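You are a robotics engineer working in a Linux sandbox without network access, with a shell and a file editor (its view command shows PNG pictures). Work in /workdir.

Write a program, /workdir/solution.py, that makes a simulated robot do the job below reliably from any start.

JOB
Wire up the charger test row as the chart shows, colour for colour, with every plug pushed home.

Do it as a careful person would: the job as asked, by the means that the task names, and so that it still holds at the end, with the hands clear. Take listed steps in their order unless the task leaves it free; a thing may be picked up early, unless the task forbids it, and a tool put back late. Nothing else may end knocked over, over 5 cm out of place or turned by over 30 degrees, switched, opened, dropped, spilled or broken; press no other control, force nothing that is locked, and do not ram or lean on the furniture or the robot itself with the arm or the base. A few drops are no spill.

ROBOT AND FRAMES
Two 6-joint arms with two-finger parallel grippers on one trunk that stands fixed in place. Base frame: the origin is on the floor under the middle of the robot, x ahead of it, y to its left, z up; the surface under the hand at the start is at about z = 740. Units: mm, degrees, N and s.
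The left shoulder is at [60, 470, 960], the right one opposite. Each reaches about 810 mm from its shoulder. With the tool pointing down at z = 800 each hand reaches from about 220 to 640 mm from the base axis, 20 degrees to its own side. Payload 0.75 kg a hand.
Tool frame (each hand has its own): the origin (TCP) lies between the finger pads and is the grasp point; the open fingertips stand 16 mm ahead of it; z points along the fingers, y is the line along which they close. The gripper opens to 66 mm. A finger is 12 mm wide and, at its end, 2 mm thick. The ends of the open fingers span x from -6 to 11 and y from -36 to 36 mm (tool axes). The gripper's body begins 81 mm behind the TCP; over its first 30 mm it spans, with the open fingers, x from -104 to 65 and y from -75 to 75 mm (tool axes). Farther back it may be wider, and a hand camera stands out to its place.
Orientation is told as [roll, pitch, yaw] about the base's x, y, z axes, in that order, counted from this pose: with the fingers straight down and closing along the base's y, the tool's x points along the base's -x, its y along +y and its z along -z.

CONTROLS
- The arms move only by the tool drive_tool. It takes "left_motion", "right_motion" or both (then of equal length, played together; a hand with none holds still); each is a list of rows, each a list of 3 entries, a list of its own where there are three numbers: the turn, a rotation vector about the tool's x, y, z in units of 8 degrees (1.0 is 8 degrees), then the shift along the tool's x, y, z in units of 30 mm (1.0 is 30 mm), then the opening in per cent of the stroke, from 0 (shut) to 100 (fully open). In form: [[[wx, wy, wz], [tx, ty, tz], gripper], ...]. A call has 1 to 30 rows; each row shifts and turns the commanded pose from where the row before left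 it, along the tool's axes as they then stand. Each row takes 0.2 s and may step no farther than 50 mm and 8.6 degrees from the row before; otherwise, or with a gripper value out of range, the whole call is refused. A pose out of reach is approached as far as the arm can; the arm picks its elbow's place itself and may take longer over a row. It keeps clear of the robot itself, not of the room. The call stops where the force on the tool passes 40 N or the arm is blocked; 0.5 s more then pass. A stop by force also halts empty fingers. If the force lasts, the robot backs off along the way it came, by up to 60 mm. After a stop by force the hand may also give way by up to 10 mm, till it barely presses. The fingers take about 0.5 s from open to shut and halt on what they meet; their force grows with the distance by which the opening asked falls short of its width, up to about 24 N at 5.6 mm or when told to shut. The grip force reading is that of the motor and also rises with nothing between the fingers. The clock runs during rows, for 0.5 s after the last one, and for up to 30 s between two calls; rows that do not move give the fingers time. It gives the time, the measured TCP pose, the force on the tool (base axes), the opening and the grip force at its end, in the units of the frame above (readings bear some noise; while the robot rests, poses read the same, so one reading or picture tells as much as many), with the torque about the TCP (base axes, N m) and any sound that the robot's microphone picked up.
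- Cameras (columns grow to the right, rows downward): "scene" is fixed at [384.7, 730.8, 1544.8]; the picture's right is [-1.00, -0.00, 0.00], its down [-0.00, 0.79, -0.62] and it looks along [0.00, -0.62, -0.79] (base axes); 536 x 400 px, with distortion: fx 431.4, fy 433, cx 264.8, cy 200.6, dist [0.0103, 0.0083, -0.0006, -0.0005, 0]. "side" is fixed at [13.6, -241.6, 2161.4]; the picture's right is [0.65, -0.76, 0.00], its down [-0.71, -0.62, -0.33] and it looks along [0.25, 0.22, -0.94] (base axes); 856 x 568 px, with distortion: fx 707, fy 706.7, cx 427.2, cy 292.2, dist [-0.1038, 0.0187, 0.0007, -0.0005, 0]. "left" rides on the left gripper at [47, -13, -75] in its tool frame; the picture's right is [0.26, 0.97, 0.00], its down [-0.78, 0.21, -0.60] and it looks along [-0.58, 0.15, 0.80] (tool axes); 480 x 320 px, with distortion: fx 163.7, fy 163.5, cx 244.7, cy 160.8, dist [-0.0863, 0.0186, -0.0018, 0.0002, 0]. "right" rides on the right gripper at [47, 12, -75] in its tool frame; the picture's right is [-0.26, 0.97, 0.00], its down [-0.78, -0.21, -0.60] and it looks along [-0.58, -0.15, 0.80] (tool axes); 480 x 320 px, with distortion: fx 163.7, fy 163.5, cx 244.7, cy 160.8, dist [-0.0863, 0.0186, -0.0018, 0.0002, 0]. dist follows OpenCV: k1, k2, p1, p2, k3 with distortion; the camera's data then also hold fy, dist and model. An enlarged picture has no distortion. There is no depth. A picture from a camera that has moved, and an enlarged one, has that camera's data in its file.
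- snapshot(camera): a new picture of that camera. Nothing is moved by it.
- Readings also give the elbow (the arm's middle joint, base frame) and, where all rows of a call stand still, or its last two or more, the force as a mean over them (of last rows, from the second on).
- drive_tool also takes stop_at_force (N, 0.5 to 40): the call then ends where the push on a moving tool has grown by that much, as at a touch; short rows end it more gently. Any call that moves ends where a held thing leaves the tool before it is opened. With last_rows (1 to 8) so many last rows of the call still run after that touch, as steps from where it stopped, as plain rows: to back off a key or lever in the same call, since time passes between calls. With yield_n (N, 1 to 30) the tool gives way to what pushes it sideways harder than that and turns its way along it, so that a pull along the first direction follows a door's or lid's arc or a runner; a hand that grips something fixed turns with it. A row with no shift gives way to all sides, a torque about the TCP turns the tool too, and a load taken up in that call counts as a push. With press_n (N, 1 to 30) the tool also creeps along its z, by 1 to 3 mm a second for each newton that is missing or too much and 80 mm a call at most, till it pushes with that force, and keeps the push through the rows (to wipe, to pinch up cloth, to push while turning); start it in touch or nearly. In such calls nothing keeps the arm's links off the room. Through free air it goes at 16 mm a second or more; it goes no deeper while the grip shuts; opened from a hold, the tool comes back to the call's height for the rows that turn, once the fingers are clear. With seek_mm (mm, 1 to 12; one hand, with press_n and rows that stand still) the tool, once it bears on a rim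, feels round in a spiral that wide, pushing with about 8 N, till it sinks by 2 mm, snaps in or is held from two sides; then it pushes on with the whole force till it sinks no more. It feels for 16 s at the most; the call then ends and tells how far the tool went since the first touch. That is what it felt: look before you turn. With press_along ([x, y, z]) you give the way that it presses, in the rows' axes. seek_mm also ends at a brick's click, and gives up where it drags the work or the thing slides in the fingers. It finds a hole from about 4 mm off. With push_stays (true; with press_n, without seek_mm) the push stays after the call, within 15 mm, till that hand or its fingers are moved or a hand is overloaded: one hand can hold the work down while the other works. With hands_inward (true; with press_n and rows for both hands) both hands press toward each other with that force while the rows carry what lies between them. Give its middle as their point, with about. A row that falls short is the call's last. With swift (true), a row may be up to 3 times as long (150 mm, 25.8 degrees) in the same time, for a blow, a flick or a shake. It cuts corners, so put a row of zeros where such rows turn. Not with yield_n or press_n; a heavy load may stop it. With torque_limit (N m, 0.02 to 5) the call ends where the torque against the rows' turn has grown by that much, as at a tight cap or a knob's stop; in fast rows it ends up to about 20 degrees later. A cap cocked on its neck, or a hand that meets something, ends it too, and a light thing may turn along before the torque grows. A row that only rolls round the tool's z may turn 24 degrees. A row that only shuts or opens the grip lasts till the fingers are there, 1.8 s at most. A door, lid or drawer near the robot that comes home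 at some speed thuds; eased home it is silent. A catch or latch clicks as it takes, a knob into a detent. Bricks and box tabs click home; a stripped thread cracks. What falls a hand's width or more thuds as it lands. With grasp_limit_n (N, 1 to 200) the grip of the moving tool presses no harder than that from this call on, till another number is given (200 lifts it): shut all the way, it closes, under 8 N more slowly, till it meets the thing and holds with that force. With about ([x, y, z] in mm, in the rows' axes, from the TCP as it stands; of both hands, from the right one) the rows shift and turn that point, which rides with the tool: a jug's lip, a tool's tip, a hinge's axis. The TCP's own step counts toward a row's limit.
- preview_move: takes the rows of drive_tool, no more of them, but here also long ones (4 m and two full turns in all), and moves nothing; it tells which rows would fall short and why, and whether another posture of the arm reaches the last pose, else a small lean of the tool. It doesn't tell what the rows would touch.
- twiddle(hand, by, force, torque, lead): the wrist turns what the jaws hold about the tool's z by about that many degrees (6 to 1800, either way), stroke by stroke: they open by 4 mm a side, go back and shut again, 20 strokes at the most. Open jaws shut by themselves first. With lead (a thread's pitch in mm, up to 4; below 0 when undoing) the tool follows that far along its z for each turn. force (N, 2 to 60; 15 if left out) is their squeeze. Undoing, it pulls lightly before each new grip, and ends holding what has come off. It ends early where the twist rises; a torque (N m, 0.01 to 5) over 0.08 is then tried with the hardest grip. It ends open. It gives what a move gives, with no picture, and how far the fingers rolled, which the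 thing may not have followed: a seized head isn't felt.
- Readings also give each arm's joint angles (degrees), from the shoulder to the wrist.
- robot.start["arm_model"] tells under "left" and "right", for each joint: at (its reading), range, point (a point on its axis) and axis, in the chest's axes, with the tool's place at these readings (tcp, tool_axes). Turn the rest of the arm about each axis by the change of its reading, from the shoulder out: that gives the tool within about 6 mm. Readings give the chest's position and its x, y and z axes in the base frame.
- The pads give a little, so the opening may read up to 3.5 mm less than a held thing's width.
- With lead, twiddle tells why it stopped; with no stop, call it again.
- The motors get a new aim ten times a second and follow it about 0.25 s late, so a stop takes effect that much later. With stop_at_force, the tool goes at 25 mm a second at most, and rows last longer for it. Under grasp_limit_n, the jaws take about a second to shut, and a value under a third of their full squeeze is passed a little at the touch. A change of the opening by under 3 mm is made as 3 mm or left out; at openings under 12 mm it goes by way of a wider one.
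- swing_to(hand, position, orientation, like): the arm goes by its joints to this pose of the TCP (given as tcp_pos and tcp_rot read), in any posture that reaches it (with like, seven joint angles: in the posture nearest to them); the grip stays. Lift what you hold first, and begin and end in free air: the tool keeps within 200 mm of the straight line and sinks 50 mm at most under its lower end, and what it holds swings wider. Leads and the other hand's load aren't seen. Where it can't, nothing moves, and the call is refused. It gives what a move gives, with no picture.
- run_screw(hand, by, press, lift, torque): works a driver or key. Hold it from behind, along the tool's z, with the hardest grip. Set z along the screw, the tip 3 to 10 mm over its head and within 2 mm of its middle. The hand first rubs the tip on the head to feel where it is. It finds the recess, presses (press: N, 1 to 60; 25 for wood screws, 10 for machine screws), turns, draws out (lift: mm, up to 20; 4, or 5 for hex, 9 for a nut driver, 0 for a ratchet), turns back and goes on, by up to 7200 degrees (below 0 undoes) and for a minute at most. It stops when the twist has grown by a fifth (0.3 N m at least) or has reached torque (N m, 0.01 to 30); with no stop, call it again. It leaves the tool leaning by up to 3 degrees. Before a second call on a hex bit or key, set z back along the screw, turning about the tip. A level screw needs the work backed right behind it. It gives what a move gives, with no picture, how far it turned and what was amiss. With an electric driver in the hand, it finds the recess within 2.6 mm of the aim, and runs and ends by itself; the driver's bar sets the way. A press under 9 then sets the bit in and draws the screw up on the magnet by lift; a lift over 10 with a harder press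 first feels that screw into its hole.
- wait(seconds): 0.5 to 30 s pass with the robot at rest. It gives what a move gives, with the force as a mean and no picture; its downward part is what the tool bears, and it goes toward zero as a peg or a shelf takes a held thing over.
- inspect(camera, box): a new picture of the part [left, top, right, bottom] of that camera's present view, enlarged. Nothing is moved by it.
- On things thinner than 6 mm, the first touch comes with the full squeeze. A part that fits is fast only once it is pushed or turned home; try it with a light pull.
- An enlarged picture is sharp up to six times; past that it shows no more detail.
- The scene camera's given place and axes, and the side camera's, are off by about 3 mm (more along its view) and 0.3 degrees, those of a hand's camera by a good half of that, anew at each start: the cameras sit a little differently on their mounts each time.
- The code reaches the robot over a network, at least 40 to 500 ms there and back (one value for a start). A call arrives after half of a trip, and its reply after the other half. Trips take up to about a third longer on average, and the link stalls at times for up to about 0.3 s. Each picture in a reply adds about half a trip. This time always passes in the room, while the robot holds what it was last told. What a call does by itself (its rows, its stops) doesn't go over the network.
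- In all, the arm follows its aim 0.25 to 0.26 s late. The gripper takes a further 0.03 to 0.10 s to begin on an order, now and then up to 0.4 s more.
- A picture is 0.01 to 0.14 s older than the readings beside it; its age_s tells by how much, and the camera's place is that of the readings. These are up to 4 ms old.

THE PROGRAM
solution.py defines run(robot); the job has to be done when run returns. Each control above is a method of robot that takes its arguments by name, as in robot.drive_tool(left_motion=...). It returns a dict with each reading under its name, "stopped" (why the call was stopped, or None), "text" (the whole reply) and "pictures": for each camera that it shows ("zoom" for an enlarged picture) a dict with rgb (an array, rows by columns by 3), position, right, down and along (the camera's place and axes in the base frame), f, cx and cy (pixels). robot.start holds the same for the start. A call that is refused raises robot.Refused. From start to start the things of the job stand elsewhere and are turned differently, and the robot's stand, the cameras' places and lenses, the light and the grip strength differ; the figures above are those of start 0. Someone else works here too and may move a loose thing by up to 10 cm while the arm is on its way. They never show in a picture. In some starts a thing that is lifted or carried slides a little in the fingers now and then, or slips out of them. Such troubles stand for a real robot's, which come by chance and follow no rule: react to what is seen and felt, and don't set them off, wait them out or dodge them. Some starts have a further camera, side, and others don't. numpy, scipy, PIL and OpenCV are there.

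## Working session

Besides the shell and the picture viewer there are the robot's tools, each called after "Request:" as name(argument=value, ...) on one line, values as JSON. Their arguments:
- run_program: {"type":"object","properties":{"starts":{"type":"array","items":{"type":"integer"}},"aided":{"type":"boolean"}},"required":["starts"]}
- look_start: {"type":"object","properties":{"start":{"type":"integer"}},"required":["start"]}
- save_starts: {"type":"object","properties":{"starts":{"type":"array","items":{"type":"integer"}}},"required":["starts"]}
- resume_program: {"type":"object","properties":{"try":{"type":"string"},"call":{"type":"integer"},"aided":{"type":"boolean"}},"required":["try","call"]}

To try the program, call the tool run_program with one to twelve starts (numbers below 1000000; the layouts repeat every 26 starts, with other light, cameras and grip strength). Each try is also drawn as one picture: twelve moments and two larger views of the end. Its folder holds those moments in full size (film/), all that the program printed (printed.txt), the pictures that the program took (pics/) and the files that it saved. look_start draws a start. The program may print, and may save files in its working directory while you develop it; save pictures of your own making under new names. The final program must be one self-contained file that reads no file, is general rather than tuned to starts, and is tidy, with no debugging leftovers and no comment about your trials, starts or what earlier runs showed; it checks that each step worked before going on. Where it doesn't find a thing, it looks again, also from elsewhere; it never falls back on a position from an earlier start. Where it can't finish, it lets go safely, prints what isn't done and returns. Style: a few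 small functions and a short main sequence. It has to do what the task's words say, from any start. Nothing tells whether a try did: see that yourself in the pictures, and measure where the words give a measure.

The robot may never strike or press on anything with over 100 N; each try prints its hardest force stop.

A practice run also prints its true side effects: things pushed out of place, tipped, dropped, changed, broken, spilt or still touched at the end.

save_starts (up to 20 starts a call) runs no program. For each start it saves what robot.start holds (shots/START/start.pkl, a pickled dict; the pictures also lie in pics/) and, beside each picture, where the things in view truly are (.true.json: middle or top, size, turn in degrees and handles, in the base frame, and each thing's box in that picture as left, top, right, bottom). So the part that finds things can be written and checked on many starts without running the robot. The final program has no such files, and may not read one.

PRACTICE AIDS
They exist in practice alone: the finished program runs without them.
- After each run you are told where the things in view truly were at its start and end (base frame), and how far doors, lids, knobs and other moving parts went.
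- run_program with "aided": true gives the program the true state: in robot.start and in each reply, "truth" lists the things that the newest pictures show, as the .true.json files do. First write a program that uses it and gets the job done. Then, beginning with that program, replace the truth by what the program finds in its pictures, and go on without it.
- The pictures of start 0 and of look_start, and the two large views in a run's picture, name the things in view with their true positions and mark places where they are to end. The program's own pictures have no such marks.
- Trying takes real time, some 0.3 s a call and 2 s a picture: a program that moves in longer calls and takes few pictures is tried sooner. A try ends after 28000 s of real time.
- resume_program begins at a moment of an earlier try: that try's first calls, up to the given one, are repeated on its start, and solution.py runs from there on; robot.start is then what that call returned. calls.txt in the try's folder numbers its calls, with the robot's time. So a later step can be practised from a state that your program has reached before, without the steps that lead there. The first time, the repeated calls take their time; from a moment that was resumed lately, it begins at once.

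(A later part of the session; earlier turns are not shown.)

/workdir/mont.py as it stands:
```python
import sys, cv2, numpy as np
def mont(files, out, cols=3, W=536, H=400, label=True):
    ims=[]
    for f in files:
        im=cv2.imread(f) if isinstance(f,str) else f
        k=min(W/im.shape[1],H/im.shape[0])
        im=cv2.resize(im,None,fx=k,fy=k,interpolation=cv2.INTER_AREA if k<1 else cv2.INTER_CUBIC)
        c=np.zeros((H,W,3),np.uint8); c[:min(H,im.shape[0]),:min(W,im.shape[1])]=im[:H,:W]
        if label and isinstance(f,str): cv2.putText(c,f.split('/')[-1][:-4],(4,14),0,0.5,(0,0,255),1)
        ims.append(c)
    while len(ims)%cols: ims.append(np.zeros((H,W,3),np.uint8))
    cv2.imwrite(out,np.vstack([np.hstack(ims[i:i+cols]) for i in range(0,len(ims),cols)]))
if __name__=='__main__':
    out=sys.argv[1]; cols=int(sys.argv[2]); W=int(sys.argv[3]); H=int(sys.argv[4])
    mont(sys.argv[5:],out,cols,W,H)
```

```bash
cd /workdir; for s in 0 1 2; do echo "== $s"; grep -E 'JOB|HOME|SETBACK|SHORT|END|plan|tug' runs/016_start$s/o.txt | cut -c1-150 | awk '{printf "%s%s", (/^JOB/?"\n":" | "), $0}' | sed 's/  */ /g' | cut -c1-230; echo; done | head -150
```

```text
== 0

JOB red (0.0, 346.0, 29.9) [-83.2 395.8 6. ] [ 0. 0. 90.] try 0 t 80.6 | plan insert left 0.52 [ 0. -20. 0.] clutter 0.0 | HOME red (0.0, 346.0, 29.9)
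JOB red (0.0, 219.5, 33.9) [-78.8 68.2 6. ] [ 0. 0. -90.] try 0 t 132.4
JOB red (0.0, 219.5, 33.9) [-93.8 99.2 6. ] [ 0. 0. -70.] try 0 t 136.2 | plan insert left 0.12 [ 0. -30. 0.] clutter 0.0 | HOME red (0.0, 219.5, 33.9)
JOB orange (0.0, -219.5, 33.9) [-48.8 -63.8 6. ] [ 0. 0. 70.] try 0 t 188.0 | plan stage right 0.8 [-12.7 -19.5 4.3] clutter 0.0
JOB black (0.0, 99.5, 33.9) [-128.2 146.2 6. ] [ 0. 0. 100.] try 0 t 230.9 | plan insert left 0.48 [ 0. -25. 0.] clutter 0.0 | HOME black (0.0, 99.5, 33.9)
JOB black (0.0, -99.5, 33.9) [ -12.8 -229.8 6. ] [ 0. 0. -60.] try 0 t 290.9
JOB black (0.0, -99.5, 33.9) [ -29.2 -204.8 6. ] [ 0. 0. -60.] try 0 t 296.8 | plan stage right 1.98 [ 23.3 -18.5 -7.8] clutter 0.0
JOB black (0.0, -99.5, 33.9) [-102.2 -100.2 6. ] [ 0. 0. -50.] try 1 t 333.1 | plan insert right 0.08 [ 0. -35. 0.] clutter 0.0 | HOME black (0.0, -99.5, 33.9)
JOB orange (0.0, -346.0, 68.0) [ -51.2 -431.8 6. ] [ 0. 0. -30.] try 0 t 404.7 | plan insert right 0.58 [ 0. -20. 0.] clutter 0.0 | HOME orange (0.0, -346.0, 68.0)
JOB orange (0.0, -219.5, 33.9) [-101.2 -161.2 6. ] [ 0. 0. 60.] try 1 t 457.9 | plan insert right 0.83 [ 0. -20. 0.] clutter 0.0 | HOME orange (0.0, -219.5, 33.9)
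JOB green (0.0, -292.0, 29.9) [-126.8 -427.8 6. ] [ 0. 0. -80.] try 0 t 519.9 | plan insert right 0.48 [ 0. -35. 0.] clutter 0.0 | HOME green (0.0, -292.0, 29.9)
JOB green (0.0, 139.5, 33.9) [-221.2 197.2 6. ] [ 0. 0. 100.] try 0 t 576.8 | plan insert left 0.08 [ 0. -35. 0.] clutter 0.0 | HOME green (0.0, 139.5, 33.9)
JOB yellow (0.0, 179.5, 33.9) [-263.2 62.2 6. ] [ 0. 0. 110.] try 0 t 642.5 | plan insert left 0.99 [ 0. -25. 0.] clutter 0.0 | HOME yellow (0.0, 179.5, 33.9)
JOB yellow (0.0, 27.0, 29.9) [-177.8 -262.2 6. ] [ 0. 0. -80.] try 0 t 702.5
JOB yellow (0.0, 27.0, 29.9) False try 0 t 709.5
JOB yellow (0.0, 27.0, 29.9) [-198.8 -62.2 6. ] [ 0. 0. -100.] try 0 t 713.3 | plan stage left 0.0 [ 0. -20. 0.] clutter 0.11895074
JOB yellow (0.0, 27.0, 29.9) [-103.8 -40.2 6. ] [ 0. 0. -60.] try 1 t 759.8 | plan insert left 0.52 [ 0. -30. 0.] clutter 0.0 | SETBACK the plug does not go in
JOB yellow (0.0, 27.0, 29.9) [-98.2 -39.8 6. ] [ 0. 0. -50.] try 2 t 1015.9 | plan insert left 0.52 [ 0. -30. 0.] clutter 0.0 | HOME yellow (0.0, 27.0, 29.9)
JOB white (0.0, -27.0, 68.0) [-191.2 332.2 6. ] [ 0. 0. 90.] try 0 t 1070.5 | plan stage left 0.0 [ 0. -20. 0.] clutter 0.0
JOB white (0.0, -27.0, 68.0) [-191.2 162.8 6. ] [ 0. 0. 120.] try 1 t 1104.2 | plan insert right 1.86 [ 0. -50. 0.] clutter 0.0 | SETBACK outer out of reach
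JOB white (0.0, -27.0, 68.0) [-191.2 158.2 6. ] [ 0. 0. 120.] try 2 t 1121.6 | plan insert right 1.86 [ 0. -50. 0.] clutter 0.0 | SETBACK outer out of reach
JOB blue (0.0, -139.5, 33.9) [-243.8 -187.2 6. ] [ 0. 0. -90.] try 0 t 1146.2 | plan insert right 0.14 [ 0. -30. 0.] clutter 0.0 | HOME blue (0.0, -139.5, 33.9)
JOB blue (0.0, 292.0, 68.0) [-237.8 446.2 6. ] [ 0. 0. 90.] try 0 t 1280.7
JOB blue (0.0, 292.0, 68.0) [-237.2 400.2 6. ] [ 0. 0. 90.] try 0 t 1287.5 | plan insert left 0.32 [ 0. -25. 0.] clutter 0.0 | HOME blue (0.0, 292.0, 68.0)
JOB white (0.0, -179.5, 33.9) [-177.8 23.2 6. ] [ 0. 0. -130.] try 0 t 1338.9 | plan stage left 0.16 [ 0. -20. 0.] clutter 0.30843583
JOB white (0.0, -179.5, 33.9) [-120.8 -38.2 6. ] [ 0. 0. -10.] try 1 t 1384.3 | plan insert right 0.12 [ 0. -30. 0.] clutter 0.013366699
JOB white (0.0, -179.5, 33.9) [-95.2 -57.8 6. ] [ 0. 0. -10.] try 2 t 1413.9 | plan insert right 0.12 [ 0. -30. 0.] clutter 0.0
JOB white (0.0, -179.5, 33.9) [-95.2 -54.8 6. ] [ 0. 0. -10.] try 3 t 1437.0 | plan insert right 0.12 [ 0. -30. 0.] clutter 0.0
JOB white (0.0, -27.0, 68.0) [-191.2 158.2 6. ] [ 0. 0. 120.] try 3 t 1459.6
JOB white (0.0, -179.5, 33.9) [-96.8 -54.8 6. ] [ 0. 0. -10.] try 4 t 1467.8 | plan insert right 0.12 [ 0. -30. 0.] clutter 0.0
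JOB white (0.0, -179.5, 33.9) [-95.2 -53.2 6. ] [ 0. 0. -10.] try 5 t 1500.0 | plan insert right 0.12 [ 0. -30. 0.] clutter 0.0
JOB white (0.0, -179.5, 33.9) [-95.2 -50.2 6. ] [ 0. 0. -10.] try 6 t 1525.8 | plan insert right 0.12 [ 0. -30. 0.] clutter 0.0
JOB white (0.0, -179.5, 33.9) [-95.2 -50.2 6. ] [ 0. 0. -10.] try 7 t 1557.3 | plan insert right 0.12 [ 0. -30. 0.] clutter 0.0
JOB white (0.0, -179.5, 33.9) [-95.2 -51.8 6. ] [ 0. 0. -10.] try 8 t 1584.0 | plan insert right 0.12 [ 0. -30. 0.] clutter 0.0
JOB white (0.0, -179.5, 33.9) [-96.8 -50.2 6. ] [ 0. 0. -10.] try 9 t 1619.5 | plan insert right 0.12 [ 0. -30. 0.] clutter 0.0
JOB white (0.0, -179.5, 33.9) [-95.2 -50.2 6. ] [ 0. 0. -10.] try 10 t 1643.3 | plan insert right 0.12 [ 0. -30. 0.] clutter 0.0
JOB white (0.0, -179.5, 33.9) [-93.8 -48.8 6. ] [ 0. 0. -10.] try 11 t 1667.7 | plan insert right 0.12 [ 0. -30. 0.] clutter 0.0 | END 12 {'white': [(0.0, -27.0, 68.0), (0.0, -179.5, 33.9)]} real 810.765625

== 1

JOB orange (0.0, -346.0, 68.0) [ -50.2 -330.8 6. ] [ 0. 0. -90.] try 0 t 100.8 | plan stage right 1.17 [ 12.7 -19.5 -4.3] clutter 0.0
JOB red (0.0, 219.5, 33.9) [-99.8 24.2 6. ] [ 0. 0. -90.] try 0 t 134.4 | plan insert left 0.32 [ 0. -25. 0.] clutter 0.0 | HOME red (0.0, 219.5, 33.9)
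JOB red (0.0, 346.0, 29.9) [-120.8 351.8 6. ] [ 0. 0. 100.] try 0 t 193.3
JOB red (0.0, 346.0, 29.9) [-126.8 406.8 6. ] [ 0. 0. 60.] try 0 t 197.6 | plan insert left 0.72 [ 0. -25. 0.] clutter 0.0 | HOME red (0.0, 346.0, 29.9)
JOB black (0.0, -99.5, 33.9) [-122.2 -152.2 6. ] [ 0. 0. -80.] try 0 t 247.9 | plan insert right 0.08 [ 0. -35. 0.] clutter 0.003689236 | HOME black (0.0, -99.5, 33.9)
JOB black (0.0, 99.5, 33.9) [-144.8 243.8 6. ] [ 0. 0. 110.] try 0 t 316.1 | plan insert left 0.08 [ 0. -35. 0.] clutter 0.0 | HOME black (0.0, 99.5, 33.9)
JOB orange (0.0, -219.5, 33.9) [-59.2 -17.2 6. ] [ 0. 0. 90.] try 0 t 380.5 | plan insert right 0.6 [ 0. -20. 0.] clutter 0.0 | HOME orange (0.0, -219.5, 33.9)
JOB orange (0.0, -346.0, 68.0) [ -98.2 -341.2 6. ] [ 0. 0. -90.] try 1 t 440.1 | plan insert right 0.49 [ 0. -45. 0.] clutter 0.0 | HOME orange (0.0, -346.0, 68.0)
JOB green (0.0, -292.0, 29.9) [-182.2 -420.8 6. ] [ 0. 0. -90.] try 0 t 500.1 | plan insert right 0.78 [ 0. -30. 0.] clutter 0.0 | HOME green (0.0, -292.0, 29.9)
JOB green (0.0, 139.5, 33.9) [-223.8 210.2 6. ] [ 0. 0. 100.] try 0 t 555.0 | plan insert left 0.12 [ 0. -30. 0.] clutter 0.0 | HOME green (0.0, 139.5, 33.9)
JOB yellow (0.0, 27.0, 29.9) [-147.8 -416.8 6. ] [ 0. 0. -90.] try 0 t 620.4 | plan insert right 0.55 [ 0. -30. 0.] clutter 0.0 | SETBACK outer stopped in row 1 (right hand): the force on the tool passed its limit at 40 N (the rea
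JOB yellow (0.0, 27.0, 29.9) [-149.2 -418.2 6. ] [ 0. 0. -90.] try 1 t 643.8 | plan insert right 0.53 [ 0. -30. 0.] clutter 0.0 | SETBACK the plug does not go in
JOB yellow (0.0, 27.0, 29.9) [-140.2 -384.8 6. ] [ 0. 0. -110.] try 2 t 978.8 | plan insert right 1.08 [ 0. -25. 0.] clutter 0.0 | SETBACK outer the plug is not where it was
JOB white (0.0, -27.0, 68.0) [-92.2 428.8 6. ] [ 0. 0. 90.] try 0 t 988.6 | plan insert left 0.73 [ 0. -45. 0.] clutter 0.0 | SETBACK the plug does not go in
JOB white (0.0, -27.0, 68.0) [-101.8 416.8 6. ] [ 0. 0. 70.] try 1 t 1220.0 | plan insert left 0.72 [ 0. -45. 0.] clutter 0.0 | SETBACK the plug does not go in
JOB blue (0.0, 292.0, 68.0) [-203.2 358.2 6. ] [ 0. 0. 100.] try 0 t 1461.7 | plan insert left 0.43 [ 0. -25. 0.] clutter 0.0 | HOME blue (0.0, 292.0, 68.0)
JOB blue (0.0, -139.5, 33.9) [-129.8 -272.2 6. ] [ 0. 0. -80.] try 0 t 1519.8 | plan stage right 0.0 [ 0. -20. 0.] clutter 0.103984535
JOB blue (0.0, -139.5, 33.9) [-102.8 -222.8 6. ] [ 0. 0. -50.] try 1 t 1556.9 | plan stage right 0.0 [ 0. -20. 0.] clutter 0.06362576
JOB blue (0.0, -139.5, 33.9) [-104.2 -209.2 6. ] [ 0. 0. -30.] try 2 t 1592.9 | plan insert right 0.12 [ 0. -30. 0.] clutter 0.0 | SETBACK the plug does not go in
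JOB blue (0.0, -139.5, 33.9) [ -97.8 -197.2 6. ] [ 0. 0. -20.] try 3 t 1804.0 | plan insert right 0.12 [ 0. -30. 0.] clutter 0.0 | HOME blue (0.0, -139.5, 33.9)
JOB yellow (0.0, 179.5, 33.9) [-147.8 -87.8 6. ] [ 0. 0. 50.] try 0 t 1947.5
JOB yellow (0.0, 179.5, 33.9) [-119.2 -71.2 6. ] [ 0. 0. 50.] try 0 t 1950.6 | plan stage right 0.25 [ 0. -5. 0.] clutter 0.008972168
JOB yellow (0.0, 179.5, 33.9) [-116.2 -15.8 6. ] [0. 0. 0.] try 1 t 1986.7 | plan insert left 0.1 [ 0. -35. 0.] clutter 0.0 | HOME yellow (0.0, 179.5, 33.9)
JOB yellow (0.0, 27.0, 29.9) [-142.2 -387.2 6. ] [ 0. 0. -110.] try 3 t 2054.8
JOB yellow (0.0, 27.0, 29.9) False try 3 t 2062.6
JOB yellow (0.0, 27.0, 29.9) [-197.2 -54.8 6. ] [ 0. 0. -140.] try 3 t 2067.4 | plan insert left 0.3 [ 0. -30. 0.] clutter 0.0
JOB yellow (0.0, 27.0, 29.9) [-117.8 -53.8 6. ] [ 0. 0. -90.] try 4 t 2105.4 | plan insert left 0.08 [ 0. -35. 0.] clutter 0.0 | SETBACK the plug does not go in
JOB yellow (0.0, 27.0, 29.9) [-122.2 -28.2 6. ] [ 0. 0. -80.] try 5 t 2304.7 | plan insert left 0.1 [ 0. -35. 0.] clutter 0.0 | HOME yellow (0.0, 27.0, 29.9)
JOB white (0.0, -179.5, 33.9) [-150.8 142.2 6. ] [ 0. 0. -60.] try 0 t 2410.2 | plan stage left 0.25 [ 0. -5. 0.] clutter 0.0
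JOB white (0.0, -179.5, 33.9) [-93.2 80.2 6. ] [0. 0. 0.] try 1 t 2444.7 | plan insert right 1.65 [ 0. -35. 0.] clutter 0.0 | HOME white (0.0, -179.5, 33.9)
JOB white (0.0, -27.0, 68.0) False try 2 t 2516.3
JOB white (0.0, -27.0, 68.0) [-147.8 53.8 6. ] [ 0. 0. 120.] try 2 t 2524.2 | plan stage right 0.0 [ 0. -20. 0.] clutter 0.22723389
JOB white (0.0, -27.0, 68.0) [-110.2 -39.8 6. ] [ 0. 0. 70.] try 3 t 2567.9 | plan insert right 0.52 [ 0. -20. 0.] clutter 0.0 | SETBACK the plug does not go in
JOB white (0.0, -27.0, 68.0) [-116.2 -45.8 6. ] [ 0. 0. 70.] try 4 t 2770.0 | plan insert right 0.52 [ 0. -20. 0.] clutter 0.0
JOB white (0.0, -27.0, 68.0) [-87.8 -39.8 6. ] [ 0. 0. 60.] try 5 t 2800.9 | plan insert right 0.43 [ 0. -25. 0.] clutter 0.0
JOB white (0.0, -27.0, 68.0) [-104.2 -21.8 6. ] [ 0. 0. 70.] try 6 t 2831.8 | plan insert right 0.52 [ 0. -20. 0.] clutter 0.0
JOB white (0.0, -27.0, 68.0) [-87.8 -38.2 6. ] [ 0. 0. 60.] try 7 t 2864.3 | plan insert right 0.48 [ 0. -25. 0.] clutter 0.00043402778
JOB white (0.0, -27.0, 68.0) [-102.8 -19.2 6. ] [ 0. 0. 80.] try 8 t 2892.0 | plan insert right 0.52 [ 0. -20. 0.] clutter 0.0
JOB white (0.0, -27.0, 68.0) [-107.8 -23.2 6. ] [ 0. 0. 80.] try 9 t 2922.2
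JOB white (0.0, -27.0, 68.0) False try 9 t 2925.3 | tug white [-119.2 -33.8 2.2] [ 0. 0. 60.] right 0.22499999999999998 | SETBACK outer something is under the fingers
JOB white (0.0, -27.0, 68.0) False try 10 t 3024.1 | tug white [-113.2 -32.2 2.2] [ 0. 0. 66.] right 0.19869316876852983
JOB white (0.0, -27.0, 68.0) [-149.2 -50.2 6. ] [ 0. 0. 80.] try 11 t 3049.1 | plan insert right 0.55 [ 0. -20. 0.] clutter 0.08476427 | SETBACK the plug has shifted in the fingers | END 13 {'white': [(0.0, -27.0, 68.0)]} real 163

== 2

JOB red (0.0, 346.0, 29.9) [-45.8 369.2 6. ] [ 0. 0. 80.] try 0 t 135.8 | plan stage left 0.8 [-12.7 -19.5 4.3] clutter 0.0
JOB red (0.0, 346.0, 29.9) [-100.8 381.2 6. ] [ 0. 0. 60.] try 1 t 169.5 | plan insert left 0.48 [ 0. -35. 0.] clutter 0.0 | HOME red (0.0, 346.0, 29.9)
JOB red (0.0, 219.5, 33.9) [-98.2 48.8 6. ] [ 0. 0. -90.] try 0 t 233.0
JOB red (0.0, 219.5, 33.9) [-99.8 79.8 6. ] [ 0. 0. -90.] try 0 t 238.2 | plan stage left 0.0 [ 0. -20. 0.] clutter 0.07712131
JOB red (0.0, 219.5, 33.9) [-144.2 216.2 6. ] [ 0. 0. -30.] try 1 t 286.2 | plan insert left 1.26 [ 0. -20. 0.] clutter 0.0 | HOME red (0.0, 219.5, 33.9)
JOB green (0.0, 139.5, 33.9) [-92.2 326.2 6. ] [ 0. 0. 80.] try 0 t 429.9 | plan insert left 0.08 [ 0. -35. 0.] clutter 0.0 | HOME green (0.0, 139.5, 33.9)
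JOB green (0.0, -292.0, 29.9) [-114.8 -305.2 6. ] [ 0. 0. -90.] try 0 t 507.2 | plan insert right 0.28 [ 0. -40. 0.] clutter 0.0 | HOME green (0.0, -292.0, 29.9)
JOB black (0.0, 99.5, 33.9) [-140.2 185.2 6. ] [ 0. 0. 90.] try 0 t 595.8 | plan insert left 0.08 [ 0. -35. 0.] clutter 0.0 | HOME black (0.0, 99.5, 33.9)
JOB black (0.0, -99.5, 33.9) [-123.8 -212.2 6. ] [ 0. 0. -80.] try 0 t 676.8 | plan insert right 0.08 [ 0. -35. 0.] clutter 0.0 | HOME black (0.0, -99.5, 33.9)
JOB yellow (0.0, 179.5, 33.9) [-144.8 -53.2 6. ] [ 0. 0. 70.] try 0 t 758.9 | plan stage right 0.25 [ 0. -5. 0.] clutter 0.03938802
JOB orange (0.0, -219.5, 33.9) [-44.2 -45.8 6. ] [ 0. 0. 90.] try 0 t 794.6 | plan stage right 1.72 [-22.1 -4.6 1.9] clutter 0.0
JOB orange (0.0, -346.0, 68.0) [ -36.8 -374.8 6. ] [ 0. 0. -90.] try 0 t 841.7
JOB yellow (0.0, 179.5, 33.9) [-185.2 -51.8 6. ] [ 0. 0. 20.] try 1 t 845.7 | plan insert left 0.92 [ 0. -20. 0.] clutter 0.0 | HOME yellow (0.0, 179.5, 33.9)
JOB orange (0.0, -219.5, 33.9) [-130.8 -64.8 6. ] [ 0. 0. 70.] try 1 t 990.5 | plan stage right 0.2 [ 0. -20. 0.] clutter 0.06844754 | SETBACK outer the fingers are empty
JOB orange (0.0, -219.5, 33.9) [-136.8 -64.2 6. ] [ 0. 0. 80.] try 2 t 1020.1
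JOB yellow (0.0, 27.0, 29.9) [-252.2 -370.8 6. ] [ 0. 0. -100.] try 0 t 1023.4
JOB yellow (0.0, 27.0, 29.9) False try 0 t 1029.8
JOB yellow (0.0, 27.0, 29.9) [-261.8 -29.2 6. ] [ 0. 0. -130.] try 0 t 1033.7 | plan stage left 0.25 [ 0. -35. 0.] clutter 0.042948406
JOB yellow (0.0, 27.0, 29.9) [-203.2 -21.2 6. ] [ 0. 0. -90.] try 1 t 1081.2 | plan insert left 0.08 [ 0. -35. 0.] clutter 0.0 | HOME yellow (0.0, 27.0, 29.9)
JOB white (0.0, -27.0, 68.0) [-203.8 345.8 6. ] [ 0. 0. 100.] try 0 t 1168.8 | plan insert left 0.92 [ 0. -50. 0.] clutter 0.0 | SETBACK the plug does not go in
JOB orange (0.0, -219.5, 33.9) [-150.8 -54.2 6. ] [ 0. 0. 80.] try 2 t 1497.8 | plan insert right 0.7 [ 0. -20. 0.] clutter 0.052144367
JOB blue (0.0, 292.0, 68.0) [-243.8 424.2 6. ] [ 0. 0. 90.] try 0 t 1539.8 | plan insert left 0.32 [ 0. -25. 0.] clutter 0.0 | HOME blue (0.0, 292.0, 68.0)
JOB blue (0.0, -139.5, 33.9) [-246.8 -212.8 6. ] [ 0. 0. -90.] try 0 t 1611.3 | plan None None inf None clutter 0.0 | tug blue [-248.2 -168.8 2.2] [ 0. 0. -90.] right 1.8475596066938562
JOB blue (0.0, -139.5, 33.9) [-164.2 -151.2 6. ] [ 0. 0. -70.] try 1 t 1653.4 | plan insert right 0.12 [ 0. -30. 0.] clutter 0.0 | HOME blue (0.0, -139.5, 33.9)
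JOB white (0.0, -179.5, 33.9) [-143.2 56.2 6. ] [ 0. 0. -40.] try 0 t 1751.3 | plan stage left 0.0 [ 0. -20. 0.] clutter 0.0
JOB white (0.0, -179.5, 33.9) [-113.2 -41.2 6. ] [0. 0. 0.] try 1 t 1791.4 | plan insert right 0.12 [ 0. -30. 0.] clutter 0.0
JOB white (0.0, -179.5, 33.9) [-135.8 -162.8 6. ] [ 0. 0. -10.] try 2 t 1831.6 | plan insert right 0.12 [ 0. -30. 0.] clutter 0.0 | SETBACK the plug does not go in
JOB white (0.0, -179.5, 33.9) [-132.8 -158.2 6. ] [0. 0. 0.] try 3 t 2032.3 | plan insert right 0.12 [ 0. -30. 0.] clutter 0.0 | HOME white (0.0, -179.5, 33.9)
JOB white (0.0, -27.0, 68.0) False try 1 t 2184.3
JOB white (0.0, -27.0, 68.0) [-161.2 54.8 6. ] [ 0. 0. 100.] try 1 t 2196.1 | plan stage right 0.0 [ 0. -20. 0.] clutter 0.11786567
JOB white (0.0, -27.0, 68.0) [-155.2 -115.2 6. ] [ 0. 0. 80.] try 2 t 2232.1 | plan insert right 1.12 [ 0. -20. 0.] clutter 0.0146484375 | SETBACK the plug does not go in
JOB white (0.0, -27.0, 68.0) [-150.8 -122.2 6. ] [ 0. 0. 70.] try 3 t 2528.2 | plan insert right 1.21 [ 0. -20. 0.] clutter 0.0 | SETBACK the plug does not go in
JOB white (0.0, -27.0, 68.0) [-146.2 -117.8 6. ] [ 0. 0. 60.] try 4 t 2880.0 | plan insert right 1.21 [ 0. -20. 0.] clutter 0.016147189 | HOME white (0.0, -27.0, 68.0)
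JOB orange (0.0, -346.0, 68.0) [ -22.8 -281.8 6. ] [ 0. 0. -80.] try 0 t 3065.4
JOB orange (0.0, -219.5, 33.9) [-157.2 -61.2 6. ] [ 0. 0. 60.] try 3 t 3068.5 | plan stage right 0.25 [ 0. -5. 0.] clutter 0.3002959
JOB orange (0.0, -346.0, 68.0) [ -24.2 -280.2 6. ] [ 0. 0. -90.] try 0 t 3103.7
JOB orange (0.0, -346.0, 68.0) False try 0 t 3107.7
JOB orange (0.0, -219.5, 33.9) [-180.2 -43.8 6. ] [ 0. 0. 60.] try 4 t 3121.0 | plan insert right 0.7 [ 0. -20. 0.] clutter 0.06661648
JOB orange (0.0, -346.0, 68.0) [ -23.2 -282.8 6. ] [ 0. 0. -90.] try 0 t 3158.4
JOB orange (0.0, -219.5, 33.9) [-183.2 -57.8 6. ] [ 0. 0. 80.] try 5 t 3162.4 | plan insert right 0.84 [ 0. -20. 0.] clutter 0.0 | SETBACK outer stopped in row 5 (right hand): the held thing left the tool; the commanded pose is no
JOB orange (0.0, -346.0, 68.0) False try 0 t 3185.1
JOB orange (0.0, -346.0, 68.0) [ -19.8 -269.2 6. ] [ 0. 0. -80.] try 0 t 3189.0
JOB orange (0.0, -346.0, 68.0) False try 0 t 3192.1
JOB orange (0.0, -219.5, 33.9) [-178.8 -45.2 6. ] [ 0. 0. 60.] try 6 t 3205.2 | plan insert right 0.72 [ 0. -20. 0.] clutter 0.056396484
JOB orange (0.0, -346.0, 68.0) [ -23.2 -254.8 6. ] [ 0. 0. -80.] try 0 t 3242.7 | plan None None inf None clutter 0.0 | tug orange [-147.8 -104.2 2.2] [ 0. 0. 24.] right 0.26709372712298546
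JOB orange (0.0, -346.0, 68.0) [ -14.2 -216.2 6. ] [ 0. 0. -80.] try 1 t 3280.5 | plan None None inf None clutter 0.0 | tug orange [-147.8 -141.8 2.2] [ 0. 0. 24.] right 0.3093074902771996 | SETBACK outer the fingers are empty
JOB orange (0.0, -346.0, 68.0) [ -12.8 -215.8 6. ] [ 0. 0. -80.] try 2 t 3309.2 | plan None None inf None clutter 0.0 | tug orange [-134.2 -134.2 2.2] [ 0. 0. 30.] right 0.105
JOB orange (0.0, -346.0, 68.0) False try 3 t 3343.8
JOB orange (0.0, -219.5, 33.9) [-230.2 -208.2 6. ] [ 0. 0. 90.] try 7 t 3356.9
JOB orange (0.0, -346.0, 68.0) False try 3 t 3361.9
JOB orange (0.0, -346.0, 68.0) [ -20.2 -144.2 6. ] [ 0. 0. -40.] try 3 t 3366.9 | plan None None inf None clutter 0.0030381945 | tug orange [-153.8 -116.2 2.2] [ 0. 0. 54.] right 0.1598528137423857 | SETBACK outer the fingers are 
JOB orange (0.0, -346.0, 68.0) [ -20.8 -142.8 6. ] [ 0. 0. -40.] try 4 t 3397.6 | plan None None inf None clutter 0.014873202 | tug orange [-153.8 -113.2 2.2] [ 0. 0. 54.] right 0.135 | SETBACK outer the fingers are empty
JOB orange (0.0, -346.0, 68.0) [ -20.8 -139.2 6. ] [ 0. 0. -40.] try 5 t 3432.0 | plan None None inf None clutter 0.023119729 | tug orange [-153.8 -110.2 2.2] [ 0. 0. 54.] right 0.135 | SETBACK outer the fingers are empty
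JOB orange (0.0, -346.0, 68.0) [ -21.2 -137.2 6. ] [ 0. 0. -40.] try 6 t 3462.8
JOB orange (0.0, -346.0, 68.0) False try 6 t 3466.2
JOB orange (0.0, -219.5, 33.9) [-232.2 -207.2 6. ] [ 0. 0. 120.] try 7 t 3482.1 | plan stage right 0.8 [ 12.7 -19.5 -4.3] clutter 0.0
JOB orange (0.0, -346.0, 68.0) [-164.8 -229.8 6. ] [ 0. 0. 150.] try 6 t 3518.7 | plan insert right 0.53 [ 0. -45. 0.] clutter 0.0
JOB orange (0.0, -346.0, 68.0) [-168.2 -245.2 6. ] [ 0. 0. 150.] try 7 t 3557.7 | plan insert right 0.53 [ 0. -45. 0.] clutter 0.0
JOB orange (0.0, -346.0, 68.0) [-139.8 -271.2 6. ] [ 0. 0. 130.] try 8 t 3596.0 | plan insert right 0.63 [ 0. -45. 0.] clutter 0.0
JOB orange (0.0, -346.0, 68.0) [-140.2 -288.8 6. ] [ 0. 0. 120.] try 9 t 3628.6 | plan insert right 0.53 [ 0. -45. 0.] clutter 0.0
JOB orange (0.0, -219.5, 33.9) [ -21.2 -137.2 6. ] [ 0. 0. -40.] try 8 t 3666.4
JOB orange (0.0, -219.5, 33.9) [-137.8 -310.8 6. ] [ 0. 0. 110.] try 8 t 3672.8 | plan insert right 0.12 [ 0. -30. 0.] clutter 0.0
JOB orange (0.0, -219.5, 33.9) [-100.2 -325.2 6. ] [ 0. 0. 120.] try 9 t 3709.6 | plan insert right 0.17 [ 0. -30. 0.] clutter 0.0 | SETBACK outer the plug is not where it was
```

View /workdir/runs/016_start0/film.png

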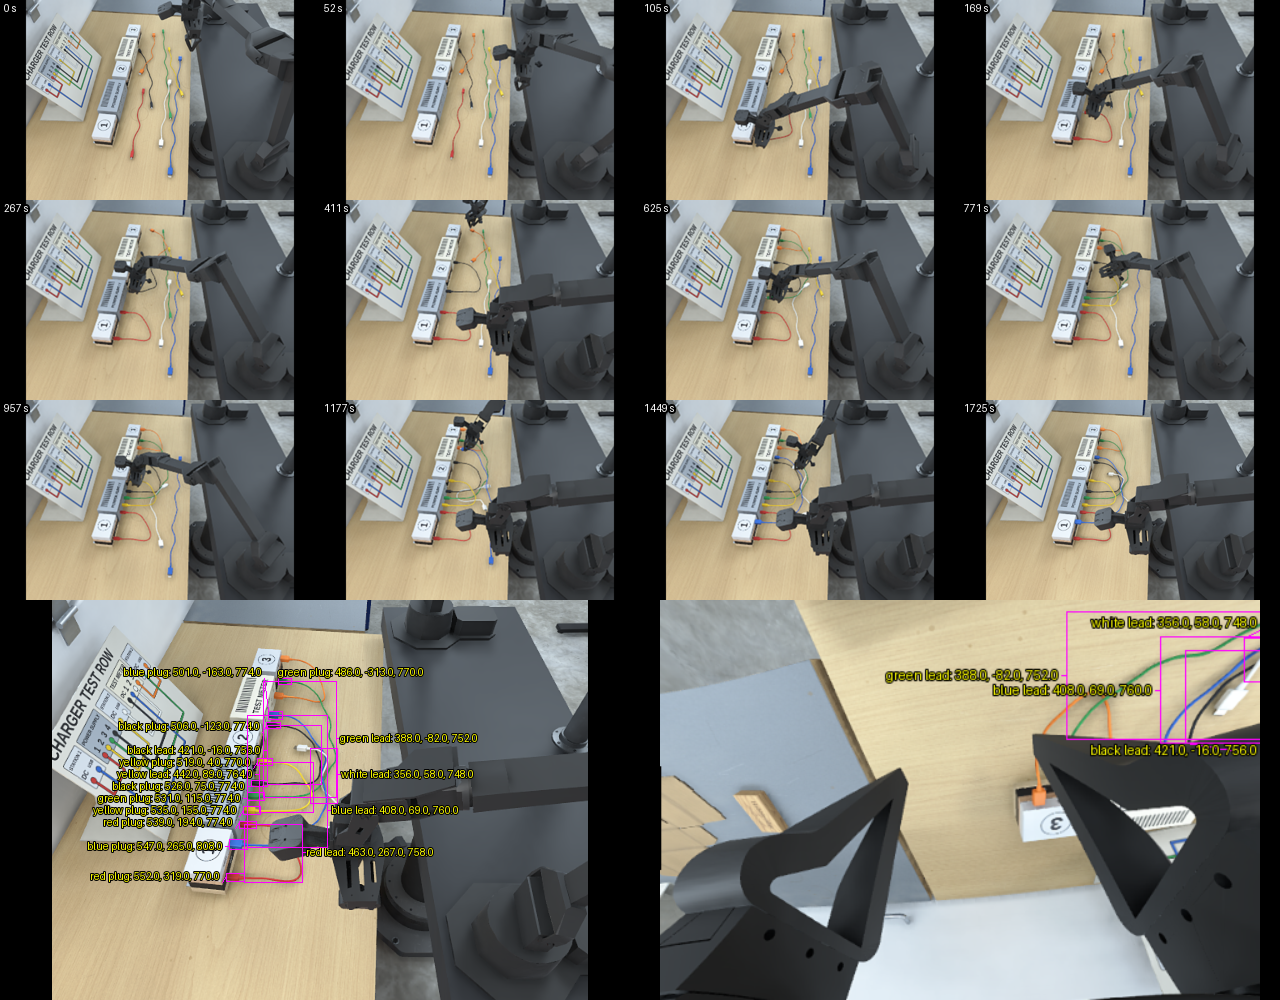

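```bash
cd /workdir && f=runs/016_start0/o.txt; n=$(grep -n 'JOB yellow (0.0, 27.0, 29.9).*try 1' $f | cut -d: -f1); sed -n "$n,+95p" $f | cut -c1-190
```

```text
JOB yellow (0.0, 27.0, 29.9) [-103.8  -40.2    6. ] [  0.   0. -60.] try 1 t 759.8
  sight yellow [-104.2  -40.2    4.8] [ -1.1   3.3 -58.1] 47 0.92 moved [ 0.09 -0.5  -1.23]
    [d068]
  plan insert left 0.52 [  0. -30.   0.] clutter 0.0
  sight yellow [-103.4  -41.     3.9] [  1.9  -0.6 -58.5] 50 0.98 moved [ 0.76 -0.78 -2.07]
    [d069]
    l [-0.33 -0.61 24.22] [-0.06  0.84 -2.21] [-11.7  15.9   3.2]
    l [ 0.6  -0.06 12.92] [-0.95  0.88 -3.32] [-9.6 11.9  4.9]
    l [ 0.96 -0.36  6.88] [-1.68  1.19 -4.01] [-11.6  16.    4. ]
    l [-0.33 -0.87  3.65] [-1.54  1.65 -4.27] [-12.   15.2   4.3]
    l [ 0.06 -0.32  1.34] [-1.9  1.5 -4.5] [-8.8 11.8  5.1]
    l [ 0.43 -0.08  1.35] [-2.31  1.39 -5.19] [-6.2  7.3  6.8]
    l [ 0.84 -0.02  1.04] [-2.64  1.64 -5.82] [-13.4  16.8   6.5]
  lowered [ 0.84 -0.02  1.04] [-2.64  1.64 -5.82]
  opening 11.0
  held yellow [ 1.8 -0.1 15.1] [ 179.8  -30.6 -179.7] 10 0.53 moved [-0.2  -0.11 -0.24 -0.04  0.21 -0.27]
    [d070]
  insert cost 0.4 roll -12
  cal (289, 0.72) [ 52.7  41.4  71.4 -23.   38.7  64.5]
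    g [-26.    -0.55  -3.94] [ 1.1  -1.07 -0.01] [-10.7  13.1   5.3] 
    g [-22.42  -2.3   -3.78] [ 0.56 -0.4  -0.83] [-12.3  15.    4.2] 
    g [-19.19  -1.59  -4.27] [-0.12 -0.22 -1.78] [-12.4  16.1   4.5] 
    g [-16.22  -1.43  -4.98] [ 0.24  0.51 -1.53] [-12.6  15.1   4.4] 
  held yellow [ 1.5 -0.2 14.7] [ 179.6  -29.3 -178.9] 20 0.91 moved [ 0.04 -0.15  0.39  0.19 -1.36 -0.67]
  socket 17 0.94 [ 0.1  -0.76 -0.36]
    [d071]
    g [-13.49  -0.74  -4.19] [ 0.04  0.45 -1.45] [-13.2  14.    3.9] 
    g [-11.16  -0.42  -3.52] [-0.12  0.35 -1.32] [-11.6  16.1   3.6] 
    g [-9.23 -0.55 -2.44] [-0.28  0.57 -1.2 ] [-12.3  15.3   3.4] 
    g [-7.08  0.15 -1.49] [-0.34  0.3  -1.06] [-13.4  15.4   4.1] 
    g [-4.   -0.34  0.6 ] [-0.7   0.45 -1.21] [-9.9 12.2  3.7] 
    g [-2.84  1.19 -0.01] [-0.77  0.   -1.24] [-11.6  12.3   5.3] 
    g [-2.11 -0.83  0.35] [-0.88  0.33 -1.42] [-11.9  16.6   3.9] 
    g [-2.86  1.62 -3.94] [-0.33 -1.13  0.44] [-2.8  3.4  2.8] 
    g [-3.05  0.63 -2.01] [-0.23 -0.62  0.99] [-0.4  1.2 -4.1] 
    g [-1.89 -0.05  0.24] [-0.1  -0.39  0.88] [-0.8  0.9 -4.5] 
    g [ 1.88 -0.61  3.44] [-1.02 -0.29 -0.45] [-12.5  16.4   3.3] 
    g [3.01 1.02 1.36] [-1.01 -0.54 -1.05] [-12.   13.9   4.1] 
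    g [ 3.4  -0.23 -0.7 ] [-0.69 -0.21 -0.93] [-18.   20.7   5.6] 
    g [ 3.48 -0.21 -0.86] [-0.35 -0.46 -0.65] [-13.7  13.8   6.5] 
    g [ 4.23 -0.27 -0.68] [ 0.08 -0.1  -0.35] [-17.2  20.    4.5] 
    g [ 4.64 -0.28 -0.69] [ 0.38  0.28 -0.29] [-19.5  21.    4.6] 
    g [ 4.96 -0.24 -0.78] [0.94 0.47 0.  ] [-10.1   9.2   5.5] 
    g [ 5.38 -0.43 -0.87] [1.41 0.55 0.44] [-23.4  24.6   7.3] 
  entered [ 5.38 -0.43 -0.87] 1.5085700959731854
    g [ 7.68 -0.48 -1.12] [ 1.36  1.45 -0.4 ] [-25.5  26.1   8. ] 
STOP left stopped in row 2 (left hand): the force on the tool passed its limit at 40 N (the readings are from after the stop); the commanded pose is now the measured one [-20.79  29.51  41.2
    g [ 8.66 -1.05 -1.86] [2.8  0.43 1.57] [-14.7  12.   11.5] 
    g [ 8.77 -1.14 -1.96] [4.03 0.67 2.99] [-25.5  23.9  10.7] 
STOP left stopped in row 2 (left hand): the force on the tool passed its limit at 40 N (the readings are from after the stop); the commanded pose is now the measured one [-20.52  28.95  40.3
    g [ 8.85 -1.38 -2.71] [2.61 0.54 1.91] [-7.7  4.1  0.2] 
    g [ 8.83 -1.35 -2.71] [3.46 0.67 3.48] [-12.7   8.9  -0.5] 
    g [ 8.87 -1.33 -2.66] [5.2  1.7  5.22] [-13.9  10.3  -1.8] 
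    g [ 8.87 -1.33 -2.66] [6.4  2.2  6.79] [-20.6  19.1  -1.6] 
    g [ 8.87 -1.33 -2.66] [7.6  2.71 8.36] [-7.9  1.8 -2.6] 
    g [ 8.88 -1.33 -2.66] [8.8  3.21 9.94] [-7.2 -0.7 -3.3] 
    g [ 8.94 -1.27 -2.7 ] [ 9.48  3.21 11.41] [-14.4   7.6  -4. ] 
    g [ 8.94 -1.31 -2.63] [10.62  3.63 12.95] [-12.7   5.8  -5. ] 
    g [ 8.93 -1.17 -2.64] [11.79  4.27 14.43] [-20.6  14.5  -5.7] 
    g [ 8.82 -1.19 -2.65] [12.82  4.92 15.66] [-12.8   4.1  -6.1] 
    g [ 8.89 -1.13 -2.69] [13.87  5.04 17.19] [-15.1   6.7  -6.4] 
    g [ 8.9  -1.28 -2.68] [15.11  5.22 18.85] [-12.3   2.   -7.1] 
    g [ 9.   -1.16 -2.62] [16.16  5.8  20.29] [-16.    7.4  -8.2] 
    g [-28.87   0.4   -8.7 ] [ 0.23 -0.33  1.69] [ 0.3  1.9 -7.3] 
    g [-24.85  -0.53  -4.31] [ 0.89 -1.48  2.28] [ 7.3 -9.1 -7.4] 
    g [-21.26   0.57  -1.72] [ 0.11 -2.93  0.17] [-8.2  9.9  2.5] 
    g [-16.46  -2.1    1.25] [-1.97 -1.06 -5.17] [-12.4  16.    3.4] 
  held yellow [ 1.6 -0.1 14.5] [-180.   -26.1 -179.9] 22 0.96 moved [-0.19  0.16  0.14 -0.04 -3.12  0.83]
  socket 13 0.87 [ 0.03 -0.68 -0.17]
    [d072]
    g [-15.79  -0.54  -2.46] [-1.03 -1.46 -5.41] [-10.5  12.1   4.9] 
    g [-15.37   0.25  -3.96] [-0.28 -1.96 -5.38] [-11.7  13.2   4.8] 
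    g [-12.98  -0.97  -2.55] [-0.46 -1.94 -5.91] [-14.1  14.8   3.8] 
    g [-10.33  -1.5   -1.79] [-0.35 -1.26 -6.14] [-12.9  16.7   4.4] 
    g [-8.08 -1.56 -0.95] [-0.75 -0.45 -6.53] [-14.6  16.4   3.9] 
    g [-6.04 -1.42 -0.71] [-0.68  0.31 -6.49] [-13.4  16.6   4.6] 
    g [-5.44  0.74 -2.26] [-0.72 -0.17 -5.84] [ 10.8 -13.4  -3.4] 
    g [-3.36 -0.09 -0.04] [-1.09 -0.64 -5.63] [-5.   6.2 -4.4] 
    g [-0.45 -0.15  2.17] [-1.47 -0.61 -6.39] [-11.7  15.8   2.9] 
    g [0.78 0.39 0.55] [-1.44 -0.71 -6.58] [-8.6  9.3  3.9] 
    g [ 1.79  0.36 -0.85] [-1.4  -0.82 -6.4 ] [-13.1  15.7   4.9] 
    g [ 3.24 -0.4   0.06] [-1.22 -0.53 -6.28] [-14.   16.6   4.2] 
    g [ 3.46 -0.52 -0.04] [-0.72 -0.23 -6.22] [-14.3  17.8   3.3] 
    g [ 3.65  0.08 -2.07] [-0.45  0.12 -5.86] [-17.4  20.    4.2] 
    g [ 4.61  0.15 -1.58] [-0.81 -0.13 -5.5 ] [ 4.9 -7.3 -4.2] 
    g [ 4.6   0.25 -1.58] [-0.2  -0.22 -4.86] [-10.   11.1  -4.5] 
    g [ 4.34  0.36 -1.23] [ 0.08 -0.01 -4.56] [-19.5  19.8  -4.5] 
    g [ 5.17  0.04 -1.62] [ 1.08 -0.11 -3.47] [-15.7  16.2   5.1] 
  entered [ 5.17  0.04 -1.62] 2.546706749262945
    g [ 5.29  0.05 -1.88] [ 2.43 -0.15 -2.49] [-18.2  18.1   6.5] 
    g [ 5.6   0.04 -1.97] [ 3.11 -0.28 -1.37] [-26.   27.    5.9] 
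STOP left stopped in row 2 (left hand): the force on the tool passed its limit at 40 N (the readings are from after the stop); the commanded pose is now the measured one [-21.4   29.4   40.6
    g [ 7.22 -0.12 -2.27] [ 3.08  0.31 -1.69] [-20.1  19.9  -0.3] 
    g [ 7.18 -0.14 -2.23] [ 3.87  0.6  -0.93] [-24.   25.4  -2.1] 
STOP left stopped in row 2 (left hand): the force on the tool passed its limit at 40 N (the readings are from after the stop); the commanded pose is now the measured one [-21.39  29.2   40.7
STOP left stopped in row 6 (left hand): the force on the tool passed its limit at 40 N (the readings are from after the stop); the commanded pose is now the measured one [-21.09  29.04  40.1
```

```bash
cd /workdir && f=runs/016_start0/o.txt; n=$(grep -n 'JOB white (0.0, -179.5, 33.9).*try 1 ' $f | cut -d: -f1); sed -n "$n,+50p" $f | grep -v '^    [lg] '| cut -c1-190; grep CHECK $f
```

```text
JOB white (0.0, -179.5, 33.9) [-120.8  -38.2    6. ] [  0.   0. -10.] try 1 t 1384.3
  sight white [-124.1  -38.     9.3] [16.1  8.2 -9.3] 52 1.0 moved [-3.35  0.27  3.34]
    [d104]
  plan insert right 0.12 [  0. -30.   0.] clutter 0.013366699
  sight white [-123.5  -38.3    8.7] [16.7  6.2 -9.2] 45 0.9 moved [ 0.61 -0.3  -0.63]
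    [d105]
  lowered [0.14 1.23 0.82] [0.23 0.63 1.24]
  opening 19.0
  held white [-1.8  0.5 16.3] [-179.8  -35.3 -179.9] 9 0.23 moved [ 1.56  0.48 -0.99  0.23  4.61 -0.06]
    [d106]
  lay down [-100.  -40.    6.] [0. 0. 0.]
  lowered [ 0.18 -0.62  1.15] [-0.8   0.5  -2.06]
    [d107]
JOB white (0.0, -179.5, 33.9) [-95.2 -57.8   6. ] [  0.   0. -10.] try 2 t 1413.9
  sight white [-101.8  -56.2    9.5] [20.6  7.2 -8.7] 51 0.98 moved [-3.55  1.5   3.53]
    [d108]
  plan insert right 0.12 [  0. -30.   0.] clutter 0.0
  sight white [-101.1  -56.9    9.4] [21.   5.4 -8.6] 47 0.94 moved [ 0.69 -0.69 -0.1 ]
    [d109]
  lowered [-0.15  0.49  0.37] [ 0.4  -0.15 -1.83]
  opening 19.8
  held white [-0.8  0.7 15.5] [-179.9  -37.1 -180. ] 10 0.25 moved [ 0.07  0.72 -0.22  0.15  6.73 -0.01]
    [d110]
  lay down [-100.  -40.    6.] [0. 0. 0.]
  lowered [-0.08  0.82  1.44] [-0.1  -0.3  -2.22]
    [d111]
JOB white (0.0, -179.5, 33.9) [-95.2 -54.8   6. ] [  0.   0. -10.] try 3 t 1437.0
  sight white [-102.   -53.1    9.2] [20.6  6.8 -8.5] 51 0.98 moved [-3.76  1.6   3.24]
    [d112]
  plan insert right 0.12 [  0. -30.   0.] clutter 0.0
  sight white [-101.3  -53.7    9.1] [21.   5.2 -8.4] 46 0.92 moved [ 0.72 -0.52 -0.15]
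    [d113]
CHECK red (0.0, 346.0, 29.9) [(51, 0.96, array([ 0. ,  0.3, -1.1])), (50, 0.94, array([-0.1,  0.3, -0.9]))]
CHECK blue (0.0, 292.0, 68.0) [(56, 1.0, array([ 0.8, -0.8, -1.7])), (55, 0.98, array([ 0.8, -0.8, -1.6]))]
CHECK yellow (0.0, 27.0, 29.9) [(48, 0.91, array([-0.2,  1.6,  0.1])), (48, 0.91, array([-0.4,  1.6,  0.4]))]
CHECK white (0.0, -27.0, 68.0) [(6, 0.11, array([-4.7,  0. , -0.3])), (6, 0.11, array([-4.9,  0. ,  0. ]))]
CHECK green (0.0, -292.0, 29.9) [(54, 0.98, array([-0.4,  0.7,  0.5])), (54, 0.98, array([-0.4,  0.7,  0.6]))]
CHECK orange (0.0, -346.0, 68.0) [(53, 0.93, array([-0.3,  0.4, -0.6])), (53, 0.93, array([-0.3,  0.4, -0.6]))]
CHECK red (0.0, 219.5, 33.9) [(51, 1.0, array([ 0.4,  0.9, -0.8])), (51, 1.0, array([ 0.2,  0.8, -0.4]))]
CHECK yellow (0.0, 179.5, 33.9) [(50, 0.98, array([-0. ,  1.1, -0.7])), (48, 0.94, array([-0.3,  1. , -0.4]))]
CHECK green (0.0, 139.5, 33.9) [(50, 0.98, array([ 0.3,  0.3, -0.5])), (49, 0.96, array([ 0.1,  0.3, -0.2]))]
CHECK black (0.0, 99.5, 33.9) [(42, 0.81, array([-0.2,  0.6, -0.1])), (42, 0.81, array([-0.3,  0.7,  0.1]))]
CHECK black (0.0, -99.5, 33.9) [(54, 1.0, array([ 0.1,  0.3, -1.5])), (53, 1.0, array([-0. ,  0.2, -1.2]))]
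CHECK blue (0.0, -139.5, 33.9) [(56, 1.0, array([ 0.3,  0.1, -1.7])), (56, 1.0, array([ 0.3,  0.1, -1.6]))]
CHECK white (0.0, -179.5, 33.9) [(7, 0.12, array([-2.6,  0. , -0.1])), (7, 0.12, array([-2.6,  0. ,  0.1]))]
CHECK orange (0.0, -219.5, 33.9) [(56, 0.98, array([ 0.1, -0.8, -1.3])), (55, 0.96, array([ 0.1, -0.8, -1.2]))]
```

```bash
cd /workdir && python3 mont.py /tmp/m.png 3 480 320 runs/016_start0/d071* runs/016_start0/d072* runs/016_start0/d105* runs/016_start0/d106* runs/016_start0/d109* runs/016_start0/d110*
```

```text
(no output)
```

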